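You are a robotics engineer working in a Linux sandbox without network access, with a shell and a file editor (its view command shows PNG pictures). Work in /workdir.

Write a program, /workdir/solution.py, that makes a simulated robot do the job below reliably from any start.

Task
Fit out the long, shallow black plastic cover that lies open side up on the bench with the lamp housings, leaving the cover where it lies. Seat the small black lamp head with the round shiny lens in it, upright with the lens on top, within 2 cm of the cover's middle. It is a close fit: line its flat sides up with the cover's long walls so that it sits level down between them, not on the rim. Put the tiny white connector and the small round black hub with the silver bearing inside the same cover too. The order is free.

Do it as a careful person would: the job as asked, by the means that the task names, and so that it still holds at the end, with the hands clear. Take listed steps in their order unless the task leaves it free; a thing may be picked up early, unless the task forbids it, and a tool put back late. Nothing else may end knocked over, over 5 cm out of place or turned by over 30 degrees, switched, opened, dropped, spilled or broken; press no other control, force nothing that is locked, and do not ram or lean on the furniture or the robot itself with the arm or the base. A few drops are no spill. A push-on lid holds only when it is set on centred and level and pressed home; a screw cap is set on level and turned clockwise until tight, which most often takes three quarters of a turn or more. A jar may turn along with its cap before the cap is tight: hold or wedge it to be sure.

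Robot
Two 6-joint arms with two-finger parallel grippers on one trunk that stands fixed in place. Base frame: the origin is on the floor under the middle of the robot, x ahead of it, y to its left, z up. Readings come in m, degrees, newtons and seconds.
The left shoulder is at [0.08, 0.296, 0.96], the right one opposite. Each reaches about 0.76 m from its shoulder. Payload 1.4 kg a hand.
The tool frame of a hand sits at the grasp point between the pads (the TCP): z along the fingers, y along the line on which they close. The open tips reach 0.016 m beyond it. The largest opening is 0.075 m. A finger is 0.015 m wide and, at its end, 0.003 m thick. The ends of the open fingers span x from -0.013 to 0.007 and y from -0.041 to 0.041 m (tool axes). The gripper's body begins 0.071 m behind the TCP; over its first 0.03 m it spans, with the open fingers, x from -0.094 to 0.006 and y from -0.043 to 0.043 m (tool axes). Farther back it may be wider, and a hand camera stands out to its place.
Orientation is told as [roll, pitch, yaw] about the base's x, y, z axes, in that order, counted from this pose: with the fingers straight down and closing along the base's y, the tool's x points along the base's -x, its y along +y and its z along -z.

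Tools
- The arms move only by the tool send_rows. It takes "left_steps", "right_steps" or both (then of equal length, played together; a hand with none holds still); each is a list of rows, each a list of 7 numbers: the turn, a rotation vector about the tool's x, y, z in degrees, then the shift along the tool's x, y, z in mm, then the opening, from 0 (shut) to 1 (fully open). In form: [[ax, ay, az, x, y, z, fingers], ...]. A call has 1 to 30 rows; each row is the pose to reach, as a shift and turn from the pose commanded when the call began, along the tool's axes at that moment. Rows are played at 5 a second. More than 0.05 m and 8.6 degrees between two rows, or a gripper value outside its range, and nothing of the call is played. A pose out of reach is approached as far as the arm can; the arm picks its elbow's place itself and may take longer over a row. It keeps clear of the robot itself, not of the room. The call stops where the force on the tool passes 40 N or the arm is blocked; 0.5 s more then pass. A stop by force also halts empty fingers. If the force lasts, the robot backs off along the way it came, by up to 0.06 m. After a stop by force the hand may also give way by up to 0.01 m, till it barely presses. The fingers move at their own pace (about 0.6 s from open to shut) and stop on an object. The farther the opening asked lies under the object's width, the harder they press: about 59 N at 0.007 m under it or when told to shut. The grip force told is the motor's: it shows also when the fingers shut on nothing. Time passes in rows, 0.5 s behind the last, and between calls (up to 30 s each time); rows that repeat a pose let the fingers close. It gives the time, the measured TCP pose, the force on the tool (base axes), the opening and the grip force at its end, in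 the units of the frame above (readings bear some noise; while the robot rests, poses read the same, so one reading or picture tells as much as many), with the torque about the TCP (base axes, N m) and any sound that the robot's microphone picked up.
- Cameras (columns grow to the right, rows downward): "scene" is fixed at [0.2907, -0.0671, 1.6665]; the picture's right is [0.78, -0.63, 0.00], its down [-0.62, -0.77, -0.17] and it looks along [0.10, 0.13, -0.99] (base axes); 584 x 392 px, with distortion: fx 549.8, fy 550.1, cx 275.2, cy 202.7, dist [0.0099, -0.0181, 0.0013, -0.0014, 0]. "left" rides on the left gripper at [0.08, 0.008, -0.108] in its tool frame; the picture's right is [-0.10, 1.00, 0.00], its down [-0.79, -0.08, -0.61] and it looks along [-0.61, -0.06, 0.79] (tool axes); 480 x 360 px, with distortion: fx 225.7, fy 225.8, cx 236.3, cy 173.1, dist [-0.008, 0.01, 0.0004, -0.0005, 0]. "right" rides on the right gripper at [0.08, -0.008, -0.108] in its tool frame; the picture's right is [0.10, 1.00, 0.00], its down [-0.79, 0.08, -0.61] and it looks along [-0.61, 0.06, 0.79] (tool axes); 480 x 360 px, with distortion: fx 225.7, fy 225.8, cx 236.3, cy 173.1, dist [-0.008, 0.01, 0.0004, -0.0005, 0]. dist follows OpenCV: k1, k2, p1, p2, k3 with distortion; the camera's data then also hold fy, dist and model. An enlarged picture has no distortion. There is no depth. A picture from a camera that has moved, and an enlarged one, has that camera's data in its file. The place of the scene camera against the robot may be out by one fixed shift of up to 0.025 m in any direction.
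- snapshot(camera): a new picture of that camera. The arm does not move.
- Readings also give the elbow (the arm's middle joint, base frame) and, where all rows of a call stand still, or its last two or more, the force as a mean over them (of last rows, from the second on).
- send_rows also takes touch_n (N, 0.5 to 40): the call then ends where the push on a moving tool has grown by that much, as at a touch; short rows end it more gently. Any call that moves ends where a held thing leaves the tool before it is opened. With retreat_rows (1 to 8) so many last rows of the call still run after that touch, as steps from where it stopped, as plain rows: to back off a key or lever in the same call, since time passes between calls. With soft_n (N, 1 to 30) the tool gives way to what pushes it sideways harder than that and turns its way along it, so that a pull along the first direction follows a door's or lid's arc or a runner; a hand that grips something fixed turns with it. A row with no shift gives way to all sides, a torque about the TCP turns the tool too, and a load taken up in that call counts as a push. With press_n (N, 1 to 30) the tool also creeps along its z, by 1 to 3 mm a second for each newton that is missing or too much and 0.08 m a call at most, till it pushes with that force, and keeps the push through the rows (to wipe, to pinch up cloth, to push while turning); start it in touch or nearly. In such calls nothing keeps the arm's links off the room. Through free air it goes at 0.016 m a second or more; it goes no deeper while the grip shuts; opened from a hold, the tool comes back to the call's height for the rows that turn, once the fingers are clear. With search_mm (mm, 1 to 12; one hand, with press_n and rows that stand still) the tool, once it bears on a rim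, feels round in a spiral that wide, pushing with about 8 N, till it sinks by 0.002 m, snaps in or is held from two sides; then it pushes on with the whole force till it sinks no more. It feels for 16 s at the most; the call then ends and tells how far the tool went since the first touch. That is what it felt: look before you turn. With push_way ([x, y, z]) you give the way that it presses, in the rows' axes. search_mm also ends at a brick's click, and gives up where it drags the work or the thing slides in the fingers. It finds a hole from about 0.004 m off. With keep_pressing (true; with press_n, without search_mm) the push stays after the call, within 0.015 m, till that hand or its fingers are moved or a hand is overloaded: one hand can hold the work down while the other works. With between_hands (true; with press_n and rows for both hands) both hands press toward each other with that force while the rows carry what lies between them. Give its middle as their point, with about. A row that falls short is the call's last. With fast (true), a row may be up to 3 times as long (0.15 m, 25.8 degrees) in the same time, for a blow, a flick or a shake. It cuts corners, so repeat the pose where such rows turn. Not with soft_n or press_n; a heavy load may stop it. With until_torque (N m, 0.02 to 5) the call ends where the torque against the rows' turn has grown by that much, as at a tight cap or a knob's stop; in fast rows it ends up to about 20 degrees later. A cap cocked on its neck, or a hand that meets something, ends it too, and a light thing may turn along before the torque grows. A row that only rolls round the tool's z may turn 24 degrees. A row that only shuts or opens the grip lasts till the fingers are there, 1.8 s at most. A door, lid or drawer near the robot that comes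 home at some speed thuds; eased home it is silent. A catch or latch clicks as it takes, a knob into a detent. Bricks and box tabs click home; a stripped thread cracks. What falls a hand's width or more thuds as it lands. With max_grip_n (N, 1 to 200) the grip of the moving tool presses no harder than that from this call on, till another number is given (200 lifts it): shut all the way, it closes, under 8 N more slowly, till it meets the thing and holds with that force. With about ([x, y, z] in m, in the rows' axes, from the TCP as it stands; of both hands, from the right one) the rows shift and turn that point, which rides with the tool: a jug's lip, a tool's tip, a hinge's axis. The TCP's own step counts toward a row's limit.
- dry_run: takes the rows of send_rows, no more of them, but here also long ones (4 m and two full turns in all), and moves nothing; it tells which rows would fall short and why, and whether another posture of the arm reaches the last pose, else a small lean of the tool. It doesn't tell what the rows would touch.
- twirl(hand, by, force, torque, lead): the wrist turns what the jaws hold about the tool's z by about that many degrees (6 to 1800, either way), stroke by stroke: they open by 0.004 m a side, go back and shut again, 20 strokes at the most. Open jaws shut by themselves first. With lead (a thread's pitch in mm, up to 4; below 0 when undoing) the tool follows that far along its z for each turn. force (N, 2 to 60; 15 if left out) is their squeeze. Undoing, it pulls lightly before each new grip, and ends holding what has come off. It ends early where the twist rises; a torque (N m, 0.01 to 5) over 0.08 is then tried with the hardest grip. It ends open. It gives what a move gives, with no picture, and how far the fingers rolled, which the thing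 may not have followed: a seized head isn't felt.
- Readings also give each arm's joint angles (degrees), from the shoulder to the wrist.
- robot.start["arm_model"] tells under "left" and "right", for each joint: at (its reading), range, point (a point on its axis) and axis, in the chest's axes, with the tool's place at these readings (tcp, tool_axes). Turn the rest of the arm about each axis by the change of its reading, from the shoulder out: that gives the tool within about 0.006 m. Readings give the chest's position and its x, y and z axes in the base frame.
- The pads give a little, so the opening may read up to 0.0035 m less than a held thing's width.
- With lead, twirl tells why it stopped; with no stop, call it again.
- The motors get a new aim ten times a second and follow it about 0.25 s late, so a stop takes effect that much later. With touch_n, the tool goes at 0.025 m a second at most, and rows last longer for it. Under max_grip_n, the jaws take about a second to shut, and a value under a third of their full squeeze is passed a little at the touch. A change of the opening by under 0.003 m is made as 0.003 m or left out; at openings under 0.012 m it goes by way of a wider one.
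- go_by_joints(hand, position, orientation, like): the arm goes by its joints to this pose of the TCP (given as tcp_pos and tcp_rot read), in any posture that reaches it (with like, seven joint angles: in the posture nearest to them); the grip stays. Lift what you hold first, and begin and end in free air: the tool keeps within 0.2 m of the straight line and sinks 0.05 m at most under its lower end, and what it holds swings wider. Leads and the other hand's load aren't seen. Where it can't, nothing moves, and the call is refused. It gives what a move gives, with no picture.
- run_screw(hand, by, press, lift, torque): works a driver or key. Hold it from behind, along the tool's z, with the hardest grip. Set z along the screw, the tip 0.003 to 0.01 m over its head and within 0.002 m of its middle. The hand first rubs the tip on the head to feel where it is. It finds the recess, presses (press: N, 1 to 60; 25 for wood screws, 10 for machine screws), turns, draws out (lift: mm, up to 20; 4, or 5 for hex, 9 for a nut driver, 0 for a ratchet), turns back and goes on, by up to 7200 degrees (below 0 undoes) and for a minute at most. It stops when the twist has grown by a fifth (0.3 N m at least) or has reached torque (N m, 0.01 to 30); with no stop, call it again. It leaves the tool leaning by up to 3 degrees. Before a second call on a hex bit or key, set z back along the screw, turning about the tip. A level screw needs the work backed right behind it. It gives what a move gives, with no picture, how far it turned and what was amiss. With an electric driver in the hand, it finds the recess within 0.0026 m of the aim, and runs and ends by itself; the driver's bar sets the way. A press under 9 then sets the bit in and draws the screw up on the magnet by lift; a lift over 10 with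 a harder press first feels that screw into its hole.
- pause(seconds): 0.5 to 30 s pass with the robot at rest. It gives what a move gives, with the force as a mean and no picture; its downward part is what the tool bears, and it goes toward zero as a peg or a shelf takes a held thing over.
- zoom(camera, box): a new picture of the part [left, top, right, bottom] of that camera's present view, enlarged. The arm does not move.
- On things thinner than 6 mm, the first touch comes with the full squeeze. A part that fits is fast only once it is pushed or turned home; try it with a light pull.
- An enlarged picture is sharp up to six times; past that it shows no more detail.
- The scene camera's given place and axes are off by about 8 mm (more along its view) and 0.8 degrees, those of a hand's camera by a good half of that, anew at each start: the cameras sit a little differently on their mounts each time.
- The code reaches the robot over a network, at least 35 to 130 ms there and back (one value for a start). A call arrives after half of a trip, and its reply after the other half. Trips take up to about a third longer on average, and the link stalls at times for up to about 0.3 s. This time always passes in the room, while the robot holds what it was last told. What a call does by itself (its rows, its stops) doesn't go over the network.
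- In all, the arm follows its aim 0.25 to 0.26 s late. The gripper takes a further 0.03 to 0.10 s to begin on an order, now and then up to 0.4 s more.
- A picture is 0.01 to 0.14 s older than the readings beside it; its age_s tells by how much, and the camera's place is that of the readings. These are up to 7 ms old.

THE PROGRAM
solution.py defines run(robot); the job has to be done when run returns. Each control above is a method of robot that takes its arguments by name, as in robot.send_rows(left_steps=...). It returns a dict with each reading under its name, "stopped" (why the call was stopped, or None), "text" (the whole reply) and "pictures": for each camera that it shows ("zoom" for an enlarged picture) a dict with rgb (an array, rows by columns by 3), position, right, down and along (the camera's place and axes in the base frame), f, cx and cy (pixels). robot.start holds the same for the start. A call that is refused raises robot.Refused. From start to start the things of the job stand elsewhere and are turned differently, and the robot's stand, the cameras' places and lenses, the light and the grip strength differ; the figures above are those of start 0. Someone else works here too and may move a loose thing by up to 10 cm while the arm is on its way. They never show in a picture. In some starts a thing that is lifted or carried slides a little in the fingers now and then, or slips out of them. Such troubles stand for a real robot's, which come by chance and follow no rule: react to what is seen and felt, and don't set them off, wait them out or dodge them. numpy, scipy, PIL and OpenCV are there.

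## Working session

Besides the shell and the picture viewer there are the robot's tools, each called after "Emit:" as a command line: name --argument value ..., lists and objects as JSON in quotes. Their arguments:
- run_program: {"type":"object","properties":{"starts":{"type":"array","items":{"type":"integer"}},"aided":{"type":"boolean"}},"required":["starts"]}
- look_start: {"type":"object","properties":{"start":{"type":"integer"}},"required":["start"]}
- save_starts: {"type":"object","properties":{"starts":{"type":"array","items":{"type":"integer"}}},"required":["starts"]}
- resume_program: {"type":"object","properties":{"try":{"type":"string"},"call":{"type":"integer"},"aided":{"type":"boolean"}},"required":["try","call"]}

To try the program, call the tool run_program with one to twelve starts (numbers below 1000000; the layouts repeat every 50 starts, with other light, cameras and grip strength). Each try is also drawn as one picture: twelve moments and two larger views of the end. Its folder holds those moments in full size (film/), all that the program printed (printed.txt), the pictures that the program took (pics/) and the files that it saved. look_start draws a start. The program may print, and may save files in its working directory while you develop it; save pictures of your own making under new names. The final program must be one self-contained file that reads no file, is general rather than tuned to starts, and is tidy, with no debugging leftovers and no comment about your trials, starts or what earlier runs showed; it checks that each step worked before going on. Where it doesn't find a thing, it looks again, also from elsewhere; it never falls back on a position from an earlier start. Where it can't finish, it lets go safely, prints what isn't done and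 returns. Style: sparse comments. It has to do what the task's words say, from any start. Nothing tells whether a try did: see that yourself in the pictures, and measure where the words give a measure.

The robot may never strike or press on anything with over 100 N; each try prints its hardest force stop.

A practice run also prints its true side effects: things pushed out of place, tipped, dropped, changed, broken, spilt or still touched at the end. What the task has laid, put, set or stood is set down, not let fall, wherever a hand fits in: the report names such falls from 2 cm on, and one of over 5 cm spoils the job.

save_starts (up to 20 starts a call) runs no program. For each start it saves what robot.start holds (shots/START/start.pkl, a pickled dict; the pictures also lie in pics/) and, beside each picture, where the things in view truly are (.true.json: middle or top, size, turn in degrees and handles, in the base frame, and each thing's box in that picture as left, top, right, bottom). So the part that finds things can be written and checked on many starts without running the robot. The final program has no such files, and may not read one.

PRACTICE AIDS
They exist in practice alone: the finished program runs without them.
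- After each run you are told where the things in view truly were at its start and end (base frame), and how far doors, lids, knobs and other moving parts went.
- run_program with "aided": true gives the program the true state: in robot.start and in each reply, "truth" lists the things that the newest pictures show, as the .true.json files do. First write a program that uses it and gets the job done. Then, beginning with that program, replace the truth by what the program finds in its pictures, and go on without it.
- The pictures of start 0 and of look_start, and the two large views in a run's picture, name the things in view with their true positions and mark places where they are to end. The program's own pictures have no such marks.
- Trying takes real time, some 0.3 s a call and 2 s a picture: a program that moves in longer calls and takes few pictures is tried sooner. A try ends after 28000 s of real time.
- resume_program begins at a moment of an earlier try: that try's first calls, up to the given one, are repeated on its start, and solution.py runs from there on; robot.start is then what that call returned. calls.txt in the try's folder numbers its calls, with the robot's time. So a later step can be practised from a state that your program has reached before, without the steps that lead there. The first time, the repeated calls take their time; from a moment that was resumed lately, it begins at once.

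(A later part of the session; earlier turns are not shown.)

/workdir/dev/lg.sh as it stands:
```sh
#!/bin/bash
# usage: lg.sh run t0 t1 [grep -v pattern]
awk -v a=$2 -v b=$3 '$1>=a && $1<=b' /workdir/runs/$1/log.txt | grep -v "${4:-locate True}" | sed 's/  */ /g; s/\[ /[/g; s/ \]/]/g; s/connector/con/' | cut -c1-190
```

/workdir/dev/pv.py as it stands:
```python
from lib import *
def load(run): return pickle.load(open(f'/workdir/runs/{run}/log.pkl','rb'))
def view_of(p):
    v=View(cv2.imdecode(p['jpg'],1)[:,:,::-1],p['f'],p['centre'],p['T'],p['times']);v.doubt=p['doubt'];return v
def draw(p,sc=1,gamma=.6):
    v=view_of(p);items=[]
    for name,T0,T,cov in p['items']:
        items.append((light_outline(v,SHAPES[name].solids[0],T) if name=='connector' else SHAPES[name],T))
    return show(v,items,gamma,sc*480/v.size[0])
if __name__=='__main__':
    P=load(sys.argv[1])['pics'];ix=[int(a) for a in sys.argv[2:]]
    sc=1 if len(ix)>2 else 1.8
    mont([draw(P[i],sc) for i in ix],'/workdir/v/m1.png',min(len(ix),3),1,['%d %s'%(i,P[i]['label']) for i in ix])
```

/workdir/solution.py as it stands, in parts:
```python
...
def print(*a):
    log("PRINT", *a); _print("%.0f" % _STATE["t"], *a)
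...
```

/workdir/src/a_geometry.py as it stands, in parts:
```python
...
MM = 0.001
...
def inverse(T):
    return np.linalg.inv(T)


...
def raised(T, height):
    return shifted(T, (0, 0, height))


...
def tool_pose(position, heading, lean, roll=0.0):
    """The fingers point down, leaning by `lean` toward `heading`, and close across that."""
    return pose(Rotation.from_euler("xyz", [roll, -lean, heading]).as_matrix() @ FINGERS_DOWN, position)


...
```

View /workdir/runs/021_start34/film.png

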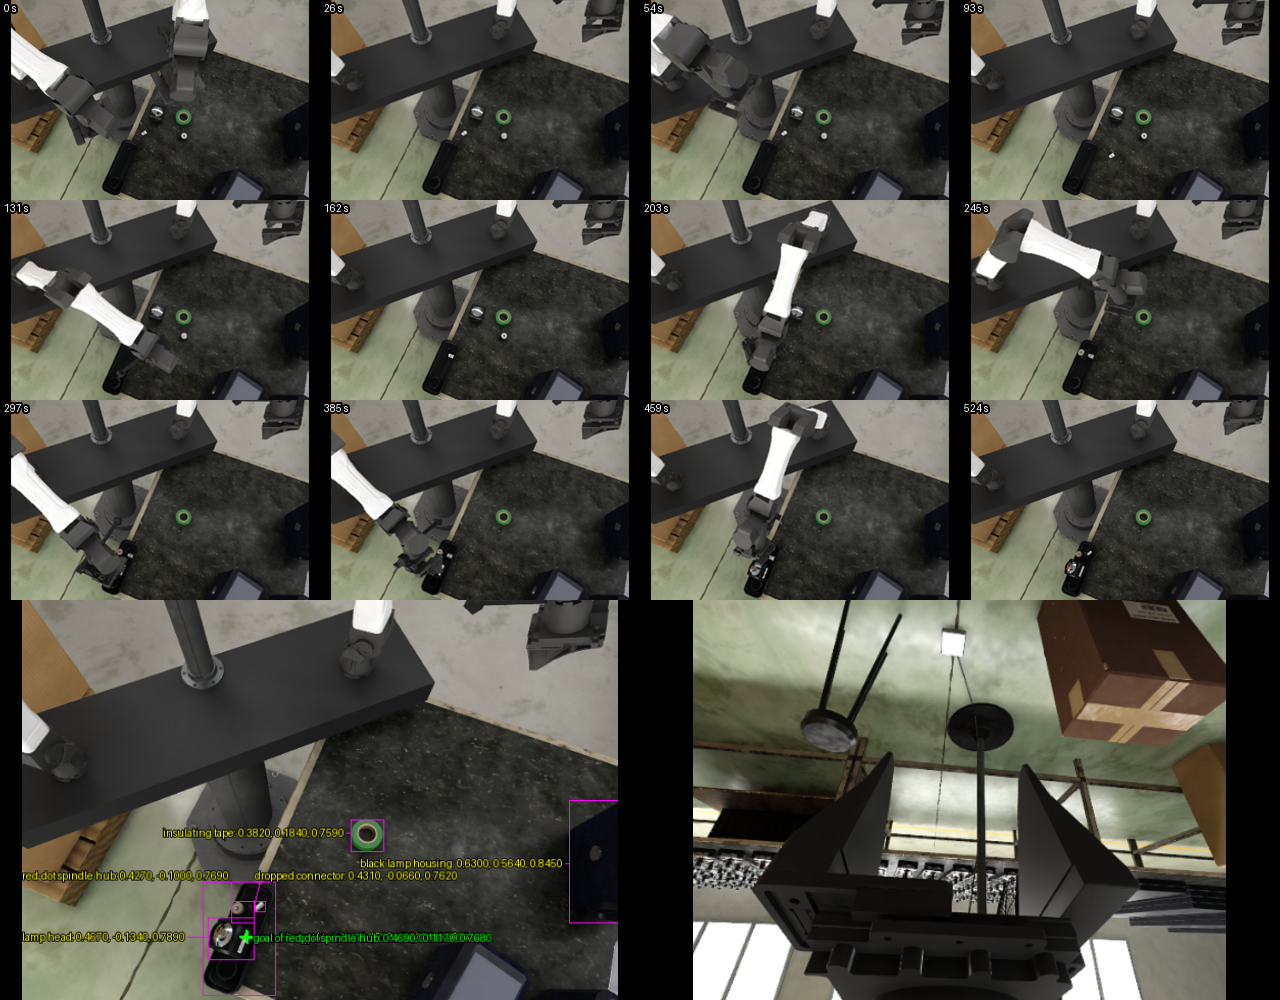

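```bash
cd /workdir/dev && cat pm.py; python pm.py 021_start34:3 021_start7:4; cd ..;  dev/lg.sh 021_start7 209 245 'locate True\|fit .* cover\|grip \[\|option\|mosaic' | cut -c1-175
```

```text
from pv import *
def unp(a): return np.unpackbits(a)[:COARSE.size[0]*COARSE.size[1]].reshape(COARSE.size[::-1])>0
ims=[];labs=[]
for a in sys.argv[1:]:
    run,k=a.split(':');L=load(run);m=L['maps'][int(k)]
    v=view_of([p for p in L['pics'] if p['label']=='mosaic'][0])
    im=(255*(COARSE.smooth(v,v.rgb,BENCH)[:,:,::-1].clip(0,255)/255)**.6).astype(np.uint8).copy()
    for key,c in(('mat',(0,0,255)),('usable',(0,255,0)),('housings',(255,0,0))):
        cs,_=cv2.findContours(unp(m[key]).astype(np.uint8),cv2.RETR_LIST,cv2.CHAIN_APPROX_NONE);cv2.drawContours(im,cs,-1,c,1)
    ims.append(im[80:520]);labs.append(a)
mont(ims,'/workdir/v/m1.png',min(4,len(ims)),1,labs)
 209.3 fit #-1 lamp 0.22 [317.8 31.3 0.] r[0. 0. 47.7] moved [-2. 0.1 0.] | true [256. 97.] yaw 135.0 tilt 0 z [0. 56.]
 209.3 fit #-1 hub 0.71 [534.5 -95.6 14.] r[19.4 -2. 65.] moved [-0.2 0.8 0.4] | true [536. -77.] yaw -38.0 tilt 19 z [3. 39.] rel [-43.7 -12.7 21.]
 209.3 fit #-1 con 0.73 [508.4 -92.9 3.5] r[-0.6 12.6 162.4] moved [0.1 0. 0.3] | true [506. -70.] yaw -20.0 tilt 0 z [4. 10.] rel [-50.1 17.5 7.]
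 209.3 find lamp [0.72, 0.71, 0.71, 0.31, 0.29, 0.29, 0.23] [254.4 77.8 0.] r[0. 0. 44.] | true [256. 97.] yaw 135.0 tilt 0 z [0. 56.]
 209.3 survey {'con': True, 'hub': True, 'lamp': False} rise 0.035868383807778126
 209.3 cover [546. -54.3 0.] r[0. 0. 65.2] [0. -0. 0.] r[0. 0. -0.] | true [543. -32.] yaw 65.0 tilt 0 z [0. 22.]
 209.3 con [508.4 -92.9 3.5] r[-0.6 12.6 162.4] [-50.7 17.9 3.5] r[-0.6 12.6 97.2] | true [506. -70.] yaw -20.0 tilt 0 z [4. 10.] rel [-50.1 17.5 7.]
 209.3 hub [534.5 -95.6 14.] r[19.4 -2. 65.] [-42.3 -6.9 14.] r[19.4 -2. -0.2] | true [536. -77.] yaw -38.0 tilt 19 z [3. 39.] rel [-43.7 -12.7 21.]
 209.3 lamp [254.4 77.8 0.] r[0. 0. 44.] [-2.1 320.1 0.] r[0. 0. -21.2] | true [256. 97.] yaw 135.0 tilt 0 z [0. 56.]
 209.3 PLAN lamp right cost 1.6 [250.7 74.3 42.5] r[0. -35. 44.] cover [8.8 -0. 13.] height 0.038 via [0.4 0.1]
 220.2 move #175 r [196.2 -32.7 270.] r[0. -25. 63.] miss [0.1 -0.4 -2.1] [-0.3 0.4 0.1] open 75.1 F [-1.2, -3.5, -2.5]
 221.8 jaws 0.075 0.0751 0.1
 224.4 move #178 r [238.2 49.8 142.5] r[0. -35. 44.] miss [-1. 1.9 2.4] [0.1 -0.1 0.4] open 75.1 F [0.6, 0.0, 2.3]
 224.4 fit #47 lamp 0.76 [254.6 76.3 0.4] r[0.1 -0.1 45.8] moved [0.2 -1.5 0.4] | true [256. 97.] yaw 135.0 tilt 0 z [0. 56.]
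 227.3 move #181 r [250.9 72.5 87.5] r[0. -35. 45.8] miss [-0.4 2.3 1.9] [0.3 -0.1 -0.3] open 75.1 F [-0.2, 1.8, -0.1]
 227.3 fit #48 lamp 0.77 [254.5 76.5 -0.6] r[-0. 0.2 45.4] moved [0.1 -1.3 -0.6] | true [256. 97.] yaw 135.0 tilt 0 z [0. 56.]
 229.2 move #184 r [251.1 73.1 42.5] r[0. -35. 45.4] miss [-0.5 0.2 32.9] [0.2 -0.1 0.3] open 75.1 F [-0.7, 0.7, 2.3]
 229.2 fit #49 lamp 0.77 [254.8 76.3 -0.] r[-0. -0.1 45.] moved [0.4 -1.6 -0.] | true [256. 97.] yaw 135.0 tilt 0 z [0. 56.]
 231.1 move #187 r [251.1 72.7 42.5] r[0. -35. 45.] miss [0.2 -1.8 33.5] [-0.4 -0.1 0.4] open 75.1 F [0.8, 1.2, 2.1]
 231.1 fit #50 lamp 0.78 [254.4 76.2 0.1] r[-0.1 -0. 45.3] moved [-0. -1.6 0.1] | true [256. 97.] yaw 135.0 tilt 0 z [0. 56.]
 233.2 move #190 r [250.7 72.7 42.5] r[-0. -35. 45.3] miss [-0.9 0.2 36.2] [-0. -0.2 0.5] open 75.1 F [0.4, -0.7, 2.3]
 233.2 fit #51 lamp 0.78 [254.6 76.2 0.1] r[-0. -0.1 44.7] moved [0.2 -1.7 0.1] | true [256. 97.] yaw 135.0 tilt 0 z [0. 56.]
 235.3 move #193 r [250.8 72.6 42.5] r[0. -35. 44.7] miss [-0.7 -0.1 36.5] [0. -0.2 1.] open 75.1 F [0.2, -0.5, 1.5]
 235.3 fit #52 lamp 0.78 [254.7 76.3 0.1] r[-0. -0.1 44.8] moved [0.2 -1.5 0.1] | true [256. 97.] yaw 135.0 tilt 0 z [0. 56.]
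 237.4 move #196 r [250.9 72.7 42.5] r[0. -35. 44.8] miss [-1.7 -0.8 36.2] [-0.1 -0.3 0.7] open 75.1 F [0.7, -0.2, 2.2]
 237.4 fit #53 lamp 0.77 [254.7 76.3 -0.1] r[0. -0.1 44.4] moved [0.3 -1.5 -0.1] | true [256. 97.] yaw 135.0 tilt 0 z [0. 56.]
 239.7 move #199 r [251. 72.7 42.5] r[0. -35. 44.4] miss [-1.3 -1.7 33.4] [-0.1 -0.3 0.8] open 75.1 F [1.5, 1.9, 0.3]
 239.7 fit #54 lamp 0.77 [254.7 76.1 0.1] r[0.1 -0. 44.4] moved [0.2 -1.8 0.1] | true [256. 97.] yaw 135.0 tilt 0 z [0. 56.]
 241.8 move #202 r [251. 72.5 42.5] r[0. -35. 44.4] miss [-0.7 -1.9 34.9] [0. -0.3 0.7] open 75.1 F [-0.5, 0.2, 3.1]
 241.8 fit #55 lamp 0.78 [254.3 76.5 -0.] r[-0. -0. 45.6] moved [-0.1 -1.3 -0.] | true [256. 97.] yaw 135.0 tilt 0 z [0. 56.]
 241.8 PRINT the right hand does not get to its place
 244.7 move #205 r [243.6 60.3 147.6] r[-0.1 -35.3 45.3] miss [-3.1 -2.5 30.4] [-0.3 0.2 -0.1] open 75.1 F [0.4, -0.4, -2.7]
```

```bash
cd /workdir && sed -n 178,186p runs/021_start7/calls.txt | cut -c1-200; cat src/a_geometry.py > solution.py; cat >> solution.py <<'E'
def run(robot):
    r = robot.pause(seconds=0.5)
    def rd(h):
        roll, pitch, yaw = np.radians(r[h + "_tcp_rot"]); return tool_pose(r[h + "_tcp_pos"], yaw, -pitch, roll)
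    def rows(h, Ts):
        ms = [inverse(rd(h)) @ T for T in Ts]
        return {h + "_steps": [[*Rotation.from_matrix(M[:3, :3]).as_rotvec(degrees=True).tolist(), *(M[:3, 3] / MM).tolist(), 1.0] for M in ms]}
    T = rd("right")
    d = robot.dry_run(**rows("right", [raised(T, -k * 0.015) for k in range(1, 5)]))
    print({k: v for k, v in d.items() if k != "pictures"})
    d = robot.dry_run(**rows("right", [raised(T, k * 0.015) for k in range(1, 3)]))
    print({k: v for k, v in d.items() if k != "pictures"})
    d = robot.dry_run(**rows("right", [tool_pose((0.5,-0.1,0.8),0.3,0.5), tool_pose((0.9,-0.1,0.8),0.3,0.5), tool_pose((0.5,-0.1,0.8),0.3,0.5)]))
    print({k: v for k, v in d.items() if k != "pictures"})
E
```

```text
178 224.4 s send_rows
179 224.5 s snapshot
180 225.3 s zoom
181 227.3 s send_rows
182 227.5 s snapshot
183 228.0 s zoom
184 229.2 s send_rows
185 229.3 s snapshot
186 229.7 s zoom
```

Emit:
resume_program --try "021_start7" --call 181

```text
start 7: the program ran to its end; ended at 229 s after 4 calls; force stops 0; side effects: none; picture: runs/022_start7/film.png
truly, at the start (base frame, m): lamp head middle [0.321, 0.052, 0.778], turned 136.0 degrees; black yoke cover middle [0.542, -0.032, 0.761], turned 65.0 degrees; dropped connector middle [0.413, -0.125, 0.753], turned -65.0 degrees; red-dot spindle hub middle [0.401, 0.197, 0.761], turned 17.0 degrees; insulating tape middle [0.347, 0.148, 0.759], turned 45.0 degrees; red-dot hub bearing middle [0.401, 0.197, 0.775], slid to 0.0 (shut 0.0, open 0.007); black lamp housing middle [0.678, 0.131, 0.845], turned 31.0 degrees
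truly, at the end (base frame, m): lamp head middle [0.256, 0.097, 0.778], turned 135.0 degrees; black yoke cover middle [0.543, -0.032, 0.761], turned 65.0 degrees; dropped connector middle [0.506, -0.07, 0.757], turned -20.0 degrees; red-dot spindle hub middle [0.536, -0.077, 0.771], turned -38.0 degrees; insulating tape middle [0.347, 0.148, 0.759], turned 45.0 degrees; red-dot hub bearing middle [0.54, -0.079, 0.784], slid to 0.0 (shut 0.0, open 0.007); black lamp housing middle [0.595, 0.529, 0.845], turned 55.0 degrees; black lamp housing middle [0.678, 0.131, 0.845], turned 31.0 degrees
truly, parts that move: red-dot hub bearing slides from 0 (shut) to 7 (open) mm: 0 at the start, 0 to 0 on the way, 0 at the end
{'stopped': None, 'text': "right hand would fall short: row 2, 3, 4 (row 2: the arm would meet the robot's body; short by 0.013 m and 0.0 degrees; no clear posture reaches the last pose from here; it does with the tool turned by [-11.0, 10.0, 1.0] degrees about the base axes)", 'right hand would fall short': "row 2, 3, 4 (row 2: the arm would meet the robot's body; short by 0.013 m and 0.0 degrees; no clear posture reaches the last pose from here; it does with the tool turned by [-11.0, 10.0, 1.0] degrees about the base axes)"}
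{'stopped': None, 'text': 'every row is in reach', 'every row is in reach': ''}
{'stopped': None, 'text': 'right hand would fall short: row 2, 3 (row 2: the arm is stretched; short by 0.267 m and 0.0 degrees; another posture of the arm reaches the last pose)', 'right hand would fall short': 'row 2, 3 (row 2: the arm is stretched; short by 0.267 m and 0.0 degrees; another posture of the arm reaches the last pose)'}
```

View /workdir/v/m1.png

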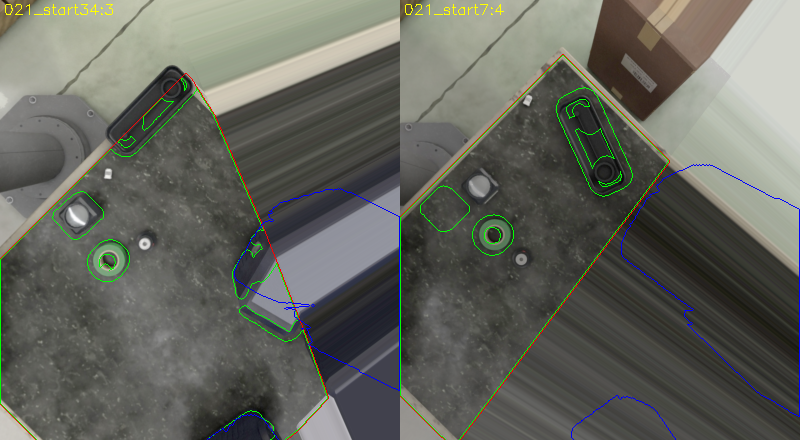

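```bash
cd /workdir; dev/lg.sh 021_start9 146 190 'locate True\|fit .* cover\|option\|mosaic\|fit #-1' | cut -c1-175; echo; dev/lg.sh 021_start5 222 240 'locate True\|fit .* cover\|option\|mosaic\|fit #-1' | cut -c1-175
```

```text
 146.3 move #111 l [452.8 176.2 60.5] r[-0. -35. -32.9] miss [-2.4 0.1 -1.1] [-0.1 0.4 -0.1] open 51.9 F [-1.1, 1.0, 2.1]
 146.3 fit #18 hub 0.69 [458.3 173.1 -0.8] r[0.2 0.2 0.] moved [2.1 0.7 -0.8] | true [455. 158.] yaw 56.0 tilt 0 z [0. 22.]
 148.2 trim [2. -2.7 1.]
 148.2 fit #19 hub 0.69 [458.3 173.1 -0.9] r[0.2 0.2 0.] moved [2.2 0.7 -0.9] | true [455. 158.] yaw 56.0 tilt 0 z [0. 22.]
 150.2 move #117 l [454.2 175.6 28.5] r[-0. -35. -32.9] miss [-1. 0.5 -0.8] [-0.3 0.5 -0.3] open 51.9 F [-1.0, 0.0, 2.6]
 150.2 fit #20 hub 0.71 [457.9 173.7 -0.] r[0. 0. 0.] moved [1.8 1.3 -0.] | true [455. 158.] yaw 56.0 tilt 0 z [0. 22.]
 153.3 jaws 0 0.0265 26.2
 155.1 jaws 0.052000000000000005 0.0525 0.0
 155.1 PRINT the fingers get no sound grip on the hub
 157.1 move #122 l [443.7 179.1 98.1] r[-0. -35. -33.1] miss [3.4 -1.9 2.] [-0.1 -0.6 -0.1] open 52.5 F [4.2, -0.6, -0.6]
 162.5 move #123 l [272.1 512.1 270.] r[0. -25. 45.] miss [0.7 2.3 2.3] [0.6 -0.4 -0.4] open 52.5 F [1.9, 1.3, 2.0]
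 163.3 survey {'con': True, 'hub': False, 'lamp': False} rise 0.013213642063503617
 163.3 cover [539.1 -70.8 0.] r[0. 0. -93.2] [0. -0. 0.] r[0. 0. -0.] | true [534. -79.] yaw -93.0 tilt 0 z [0. 22.]
 163.3 lamp [390.9 34. 0.] r[0. 0. -6.6] [-96.4 -153.9 0.] r[0. 0. 86.6] | true [390. 23.] yaw -4.0 tilt 0 z [0. 56.]
 163.3 hub [452.2 175.7 0.] r[0. 0. 0.] [-241.3 -100.6 0.] r[0. 0. 93.2] | true [449. 163.] yaw 54.0 tilt 0 z [0. 22.]
 163.3 con [531.3 -21.1 5.2] r[0.4 -8.5 0.5] [-49.3 -10.6 5.2] r[0.4 -8.5 93.7] | true [525. -31.] yaw 0.0 tilt 0 z [4. 10.] rel [-47.5 -11.5 7.]
 163.3 PLAN hub left cost 1.6 [447.2 177.3 28.5] r[0. -35. -17.6] cover [-44. 9. 13.] height 0.038 via [0.5 0.1]
 173.0 move #135 l [346. 209.4 270.] r[0. -25. -17.6] miss [0.3 0.3 -2.1] [0.5 0.4 0.4] open 52.5 F [-2.7, 1.8, -1.9]
 174.6 jaws 0.052000000000000005 0.0525 0.1
 177.6 move #138 l [421. 185.6 128.5] r[0. -35. -17.6] miss [-1. -0.2 0.6] [0.3 0.1 0.2] open 52.5 F [-0.9, -0.9, 1.3]
 177.6 fit #22 hub 0.78 [451. 177.9 0.5] r[0. -0.1 0.] moved [-1.1 2.2 0.5] | true [449. 163.] yaw 54.0 tilt 0 z [0. 22.]
 180.2 move #141 l [445.8 179.3 60.5] r[0. -35. -17.6] miss [-1.6 0.9 -1.1] [0.1 0.2 -0.] open 52.5 F [-4.5, 0.1, 2.0]
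 180.2 fit #23 hub 0.75 [450.9 178.2 0.7] r[-0.1 -0.2 -0.] moved [-1.2 2.5 0.7] | true [449. 163.] yaw 54.0 tilt 0 z [0. 22.]
 182.5 move #144 l [445.8 179.7 28.5] r[0. -35. -17.6] miss [-1.1 -0.2 0.1] [-0.1 0.1 -0.1] open 52.5 F [0.1, -0.5, 2.3]
 182.5 fit #24 hub 0.74 [451. 178.1 -0.1] r[0. 0. 0.] moved [-1.1 2.4 -0.1] | true [449. 163.] yaw 54.0 tilt 0 z [0. 22.]
 185.4 jaws 0 0.0372 31.9
 185.4 fit #25 hub 0.73 [451.6 179.6 0.1] r[0.1 0.1 0.2] moved [-0.1 -0.1 0.] | true [449. 165.] yaw 57.0 tilt 0 z [0. 22.]
 185.4 fit #26 hub 0.75 [451.1 179.7 0.6] r[0.1 0.1 0.2] moved [-0.6 -0.1 0.5] | true [449. 165.] yaw 57.0 tilt 0 z [0. 22.]
 185.4 grip [9.8 -0. 25.9] in cover [-245.3 -101.3 0.1] r[0.1 0.1 93.4]
 187.7 STOPPED stopped in row 3 (left hand): the held thing left the tool; the commanded pose is now the measured one
 187.7 PRINT the left arm stopped: stopped in row 3 (left hand): the held thing left the tool; the commanded pose is now the measured one
 188.9 move #151 l [443.4 182.2 64.9] r[-0. -34.5 -17.5] miss [-0.3 0.2 -0.5] [-0. -0.2 0.] open 28.8 F [-0.7, 0.6, -2.4]
 188.9 fit #27 hub 0.30 [448.7 179.2 39.2] r[0.1 0.3 0.1] moved [0.3 -0.8 1.9] | true [447. 165.] yaw 60.0 tilt 1 z [22. 45.]
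 188.9 fit #28 hub 0.73 [448.6 179.6 24.4] r[0.1 0.3 0.1] moved [0.3 -0.4 -12.9] | true [447. 165.] yaw 60.0 tilt 1 z [22. 45.]
 188.9 grip [16.9 -0.3 36.8] in cover [-244.9 -104.4 24.4] r[0.1 0.3 93.3]

 223.2 move #186 r [431. -6. 78.4] r[-0. -45. 58.4] miss [-1.7 -3.7 -5.9] [-0.6 0.7 -0.3] open 55.8 F [0.0, -0.4, -3.0]
 223.2 fit #58 lamp 0.83 [429.6 -3.3 30.8] r[-1. 0.4 -31.6] moved [0.2 0.3 0.] | true [435. 10.] yaw 149.0 tilt 1 z [31. 87.]
 223.2 fit #59 lamp 0.80 [430.1 -3.8 30.8] r[-1. 0.4 -31.6] moved [0.7 -0.3 0.] | true [435. 10.] yaw 149.0 tilt 1 z [31. 87.]
 223.2 grip [24.4 -0. 32.7] in cover [13.8 174.9 30.7] r[-1. 0.4 -93.5]
 225.8 move #189 r [492.3 28.3 78.4] r[0. -45. 58.3] miss [-2.2 -2.1 -4.] [-0.6 0.8 -0.] open 55.8 F [-8.8, -4.3, 0.4]
 225.8 fit #60 lamp 0.82 [491.5 32.2 34.8] r[-0.9 0.4 -31.6] moved [0.1 0.2 0.1] | true [497. 45.] yaw 149.0 tilt 1 z [35. 91.]
 225.8 fit #61 lamp 0.82 [491.7 32.5 34.7] r[-0.9 0.4 -31.6] moved [0.3 0.4 0.] | true [497. 45.] yaw 149.0 tilt 1 z [35. 91.]
 225.8 grip [24.4 -0. 32.7] in cover [74.4 137. 34.7] r[-0.9 0.4 -93.4]
 228.7 STOPPED stopped in row 7 (right hand): the held thing left the tool; the commanded pose is now the measured one
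 228.7 PRINT the right arm stopped: stopped in row 7 (right hand): the held thing left the tool; the commanded pose is now the measured one
 229.8 PRINT the lamp is not in the hand
 231.8 move #194 r [530.8 -36.6 151.7] r[-2. -46.7 61.2] miss [4. 2.3 5.3] [0.6 -1.3 -0.] open 0.0 F [4.4, 2.8, -0.7]
 237.6 move #195 r [272.1 -512.1 270.] r[-0. -25. -45.] miss [1.9 -0.6 1.8] [-0.3 -0.2 0.4] open 0.0 F [-2.7, 2.5, -2.5]
 238.3 find lamp [0.68, 0.68, 0.67, 0.35, 0.34, 0.33, 0.31] [526.5 -11.1 0.] r[0. 0. 61.7] | true [531. 1.] yaw 152.0 tilt 0 z [0. 56.]
 238.3 survey {'con': True, 'hub': True, 'lamp': False} rise 0.00931838629577808
 238.3 cover [577.4 -98.1 0.] r[0. 0. 61.7] [-0. 0. 0.] r[0. 0. -0.] | true [582. -84.] yaw 62.0 tilt 0 z [0. 22.]
 238.3 con [546.7 -134.1 3.9] r[0.9 -20.5 -25.8] [-46.3 9.9 3.9] r[0.9 -20.5 -87.4] | true [551. -121.] yaw 154.0 tilt 10 z [4. 13.] rel [-47.2 10. 8.]
 238.3 hub [552.4 -130.3 11.5] r[-19.9 -7.6 62.] [-40.2 6.6 11.5] r[-19.9 -7.6 0.4] | true [550. -118.] yaw 173.0 tilt 10 z [7. 37.] rel [-45. 12.3 22.]
 238.3 lamp [526.5 -11.1 0.] r[0. 0. 61.7] [52.4 86.1 0.] r[0. 0. 0.] | true [531. 1.] yaw 152.0 tilt 0 z [0. 56.]
 238.3 PLAN lamp right cost 1.3 [523.8 -16.1 42.1] r[0. -40. 61.7] cover [9.9 0. 13.] height 0.038 via [0.6 -0.1]
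```

```bash
cd /workdir && ./build.sh && wc -l src/*.py && cat src/a_geometry.py src/b_shapes.py
```

```text
1640 solution.py
  173 src/a_geometry.py
  113 src/b_shapes.py
  311 src/c_vision.py
  162 src/d_bench.py
  170 src/e_arm.py
  128 src/f_scene.py
  196 src/g_plan.py
  288 src/h_job.py
   99 src/z_debug.py
 1640 total
"""Seats the lamp head in the open cover and puts the hub and the connector in beside it.

The scene camera maps the bench and finds the parts. A hand camera finds its own true
pose in that map from the bench's speckle, and steers the hand by what it sees.
"""
from collections import namedtuple
from contextlib import contextmanager
from copy import copy
from functools import cached_property

import cv2
import numpy as np
from scipy.spatial import ConvexHull
from scipy.spatial.transform import Rotation

MM = 0.001
DEG = np.pi / 180
BENCH = 0.75
FLOOR, RIB, RING, RIM = 3 * MM, 13 * MM, 17 * MM, 22 * MM
FULL_OPENING = 75 * MM
SIDE = {"left": 1, "right": -1}


class Setback(Exception):
    """A step did not go as planned: look again and plan anew."""


# ---------------------------------------------------------------- geometry

def pose(rotation=None, position=(0, 0, 0)):
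    T = np.eye(4)
    if rotation is not None:
        T[:3, :3] = rotation
    T[:3, 3] = position
    return T


def turn(vector):
    return Rotation.from_rotvec(vector).as_matrix()


def turn_between(A, B):
    """Rotation vector from pose A to pose B, in base axes."""
    return Rotation.from_matrix(B[:3, :3] @ A[:3, :3].T).as_rotvec()


def inverse(T):
    return np.linalg.inv(T)


def apply(T, points):
    return np.asarray(points) @ T[:3, :3].T + T[:3, 3]


def shifted(T, shift):
    return pose(T[:3, :3], T[:3, 3] + shift)


def raised(T, height):
    return shifted(T, (0, 0, height))


def nudged(T, twists):
    """T turned about its own origin and shifted by each twist (turn, shift), in base axes."""
    twists = np.asarray(twists)
    out = np.tile(np.eye(4), twists.shape[:-1] + (1, 1))
    out[..., :3, :3] = turn(twists[..., :3]) @ T[:3, :3]
    out[..., :3, 3] = T[:3, 3] + twists[..., 3:]
    return out


def between(A, B, share):
    return nudged(A, share * np.r_[turn_between(A, B), B[:3, 3] - A[:3, 3]])


def upright(x, y, yaw, z=BENCH):
    return pose(turn([0, 0, yaw]), (x, y, z))


def yaw_of(T):
    return np.arctan2(T[1, 0] - T[0, 1], T[0, 0] + T[1, 1])


def tilt_of(T):
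    return np.arccos(np.clip(T[2, 2], -1, 1))


def wrapped(angle, period=2 * np.pi):
    return (angle + period / 2) % period - period / 2


def distance(A, B):
    return np.linalg.norm(A[:3, 3] - B[:3, 3])


def first(pair):
    return pair[0]


def second(pair):
    return pair[1]


def skew(v):
    return np.cross(np.eye(3), v)


def spread(tilt=0.0, yaw=0.0, across=0.0, height=0.0):
    """Covariance of a twist, from standard deviations in degrees and mm."""
    return np.diag(np.square([tilt * DEG, tilt * DEG, yaw * DEG, across * MM, across * MM, height * MM]))


def recentred(cov, arm):
    """The same uncertainty told about a point that lies `arm` away."""
    A = np.eye(6)
    A[3:, :3] = -skew(arm)
    return A @ cov @ A.T


FINGERS_DOWN = np.diag([-1.0, 1.0, -1.0])


def tool_pose(position, heading, lean, roll=0.0):
    """The fingers point down, leaning by `lean` toward `heading`, and close across that."""
    return pose(Rotation.from_euler("xyz", [roll, -lean, heading]).as_matrix() @ FINGERS_DOWN, position)


def angles_of(T):
    return Rotation.from_matrix(T[:3, :3] @ FINGERS_DOWN).as_euler("xyz")


# ---------------------------------------------------------------- arm kinematics

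SHOULDER_OFFSET, UPPER_ARM, FOREARM, WRIST = 0.02, 0.264, 0.2522, 0.074
TCP_FROM_WRIST = np.array([0.044, 0.0, 0.1663])


def arm_base(hand):
    return np.array([0.06, 0.3 * SIDE[hand], 0.96])


def joints_for(hand, T):
    """Azimuth, shoulder, elbow, wrist pitch, swing and roll for a tool pose, and the arm's span."""
    wrist = T[:3, 3] - T[:3, :3] @ TCP_FROM_WRIST - arm_base(hand)
    azimuth = np.arctan2(wrist[1], wrist[0])
    local = turn([0, 0, -azimuth]) @ T[:3, :3] @ FINGERS_DOWN
    pitch, swing, roll = Rotation.from_matrix(local).as_euler("YXZ")
    out = np.hypot(wrist[0], wrist[1]) - SHOULDER_OFFSET + WRIST * np.sin(pitch)
    up = wrist[2] + WRIST * np.cos(pitch)
    span = np.hypot(out, up)
    at_shoulder = np.arccos(np.clip((UPPER_ARM**2 + span**2 - FOREARM**2) / (2 * UPPER_ARM * span), -1, 1))
    at_elbow = np.arccos(np.clip((UPPER_ARM**2 + FOREARM**2 - span**2) / (2 * UPPER_ARM * FOREARM), -1, 1))
    shoulder, elbow = np.arctan2(up, out) + at_shoulder, np.pi - at_elbow
    return np.array([azimuth, shoulder, elbow, pitch + shoulder - elbow, swing, roll]), span


def pose_for(hand, joints):
    azimuth, shoulder, elbow, bend, swing, roll = joints
    pitch = bend - shoulder + elbow
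    out = UPPER_ARM * np.cos(shoulder) + FOREARM * np.cos(shoulder - elbow) - WRIST * np.sin(pitch)
    up = UPPER_ARM * np.sin(shoulder) + FOREARM * np.sin(shoulder - elbow) - WRIST * np.cos(pitch)
    about = turn([0, 0, azimuth])
    R = about @ Rotation.from_euler("YXZ", [pitch, swing, roll]).as_matrix() @ FINGERS_DOWN
    return pose(R, arm_base(hand) + about @ [out + SHOULDER_OFFSET, 0, up] + R @ TCP_FROM_WRIST)


def strain(hand, T):
    """0 for an easy posture, 1 at the edge of what the arm does well, more beyond it."""
    (_, _, elbow, bend, swing, roll), span = joints_for(hand, T)
    return max(0.0, (span - 0.46) / 0.04, (elbow / DEG - 135) / 18, (bend / DEG + 4) / 12,
               (abs(swing) / DEG - 35) / 30, (abs(roll) / DEG - 60) / 48)


# ---------------------------------------------------------------- shapes (in mm)

def circle(radius, x=0.0, n=16):
    a = np.arange(n) * 2 * np.pi / n
    return np.c_[x + radius * np.cos(a), radius * np.sin(a)]


def oblong(half_x, half_y, corner=0.0, n=2, x=0.0):
    """A rectangle whose corners are cut (n = 2) or rounded (n > 2)."""
    quarters = enumerate([(1, 1), (-1, 1), (-1, -1), (1, -1)])
    return np.array([(x + sx * (half_x - corner) + corner * np.cos(a), sy * (half_y - corner) + corner * np.sin(a))
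                     for k, (sx, sy) in quarters for a in (k + np.linspace(0, 1, n)) * np.pi / 2])


def at_height(outline, z):
    return np.c_[outline, np.full(len(outline), z)]


# An edge's sign is 1 where its inside is lighter, -1 where it is darker. It counts only
# while the cosine between its normal and the way to the camera is in the range `seen`.
Edge = namedtuple("Edge", "start end sign normal seen", defaults=(0, (0, 0, 0), (-1, 1)))


def loop(outline, z, sign=0, seen=(-2, 2)):
    points = at_height(outline, z)
    return [Edge(a, b, sign, (0, 0, 1), seen) for a, b in zip(points, np.roll(points, -1, 0))]


def contours(outline, low, high):
    """The upright edges of a regular prism, which count only where they are its silhouette."""
    corners = zip(at_height(outline, low), at_height(outline, high))
    sides = np.roll(outline, -1, 0) - outline
    sides /= np.linalg.norm(sides, axis=1, keepdims=True)
    normals, limit = at_height(np.roll(sides, 1, 0) - sides, 0), np.sin(np.pi / len(outline))
    return [Edge(a, b, 0, n / np.linalg.norm(n), (-limit, limit)) for (a, b), n in zip(corners, normals)]


def prism(outline, low, high):
    return np.r_[at_height(outline, low), at_height(outline, high)]


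class Shape:
    """Edges to match in a picture, and convex solids that hide what lies behind them."""

    def __init__(self, edges, solids, piece=14, white=False):
        self.white = white
        cut = []
        for edge in edges:
            length = np.linalg.norm(edge.end - edge.start)
            if length > 0.5:
                points = np.linspace(edge.start, edge.end, max(1, round(length / piece)) + 1) * MM
                cut += [((p, q), *edge[2:]) for p, q in zip(points, points[1:])]
        self.edges, self.signs, self.normals, self.seen = (np.array([part[k] for part in cut]) for k in range(4))
        self.solids = [points * MM for points in solids]
        self.faces = [np.unique(ConvexHull(points).equations.round(6), axis=0) for points in self.solids]

    def hides(self, T, points, eye):
        points, eye = apply(inverse(T), points), apply(inverse(T), eye)
        rays = (eye - points) / np.linalg.norm(eye - points, axis=1, keepdims=True)
        hidden = np.zeros(len(points), bool)
        for faces in self.faces:
            rate = rays @ faces[:, :3].T + 1e-12
            meet = -(points @ faces[:, :3].T + faces[:, 3] + 0.2 * MM) / rate
            hidden |= np.where(rate < 0, meet, 0).max(1) < np.where(rate > 0, meet, np.inf).min(1)
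        return hidden


FROM_ABOVE = (0.3, 2)


def cover_shape():
    outer, inner = oblong(100, 35, 21, 4), oblong(97, 32, 18, 4)
    ring, post, rib = circle(20, 60), circle(4.8, -70, 8), oblong(50, 1, x=-15)
    edges = (loop(outer, 21.3) + loop(oblong(97.5, 32.5, 18.5, 4), 21.7, -1) + loop(ring, 17, 1)
             + loop(circle(16, 60), 17, -1) + loop(post, 18, 1) + loop(rib, 13, 1))
    walls = [prism(np.array([outer[k], outer[k - 1], inner[k - 1], inner[k]]), 0, 20.5) for k in range(len(outer))]
    return Shape(edges, walls + [prism(ring, 0, 17), prism(post, 0, 18)])


def lamp_shape():
    body, ends, bezel = oblong(27.9, 27.9, 4.9), oblong(23, 23), circle(25, n=20)
    edges = (loop(ends, 0) + loop(body, 5) + contours(body, 5, 45) * 2 + loop(body, 45) + loop(bezel, 56)
             + contours(bezel, 50, 56) + loop(circle(20.6, n=20), 51.5, 1, FROM_ABOVE))
    return Shape(edges, [np.r_[prism(body, 5, 45), prism(ends, 0, 50)]])


def hub_shape():
    flange, body, bearing = circle(20), circle(15.3), circle(11)
    sides = contours(flange, 0, 7.5) + contours(body, 7.5, 22) + contours(bearing, 22, 28.7)
    edges = (loop(flange, 0, -1) + loop(flange, 7.5) + loop(body, 22) + loop(bearing, 28.7)
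             + (sides + loop(bearing, 28.7, 1, FROM_ABOVE)) * 2)
    return Shape(edges, [prism(flange, 0, 7.5), prism(body, 0, 22), prism(bearing, 0, 28.7)])


def connector_shape():
    return Shape([], [prism(oblong(8.5, 6), 0, 6)])


def hand_shape(opening):
    edges, solids = [], []
    for side in (-1, 1):
        def point(thickness, z, x=6.0):
            return np.array([x, side * (opening / MM / 2 + thickness), z])
        outline = [point(0.3, -14), point(0, 15.5), point(1.8, 15.5), point(6.2, -10.8), point(23.2, -52.8)]
        edges += [Edge(a, b) for a, b in zip(outline, outline[1:])] + [Edge(outline[1], outline[2])] * 3
        solids.append(np.array(outline + [point(0, -53), point(0, 15.5, -3), point(0, -53, -75), point(23, -53, -75)]))
    return Shape(edges, solids + [prism(oblong(50, opening / MM / 2 + 30, x=-44), -100, -53)], piece=9)


SHAPES = {"cover": cover_shape(), "lamp": lamp_shape(), "hub": hub_shape(), "connector": connector_shape()}
CONNECTOR_ON_SIDE = prism(oblong(8.5, 3), 0, 12) * MM
```

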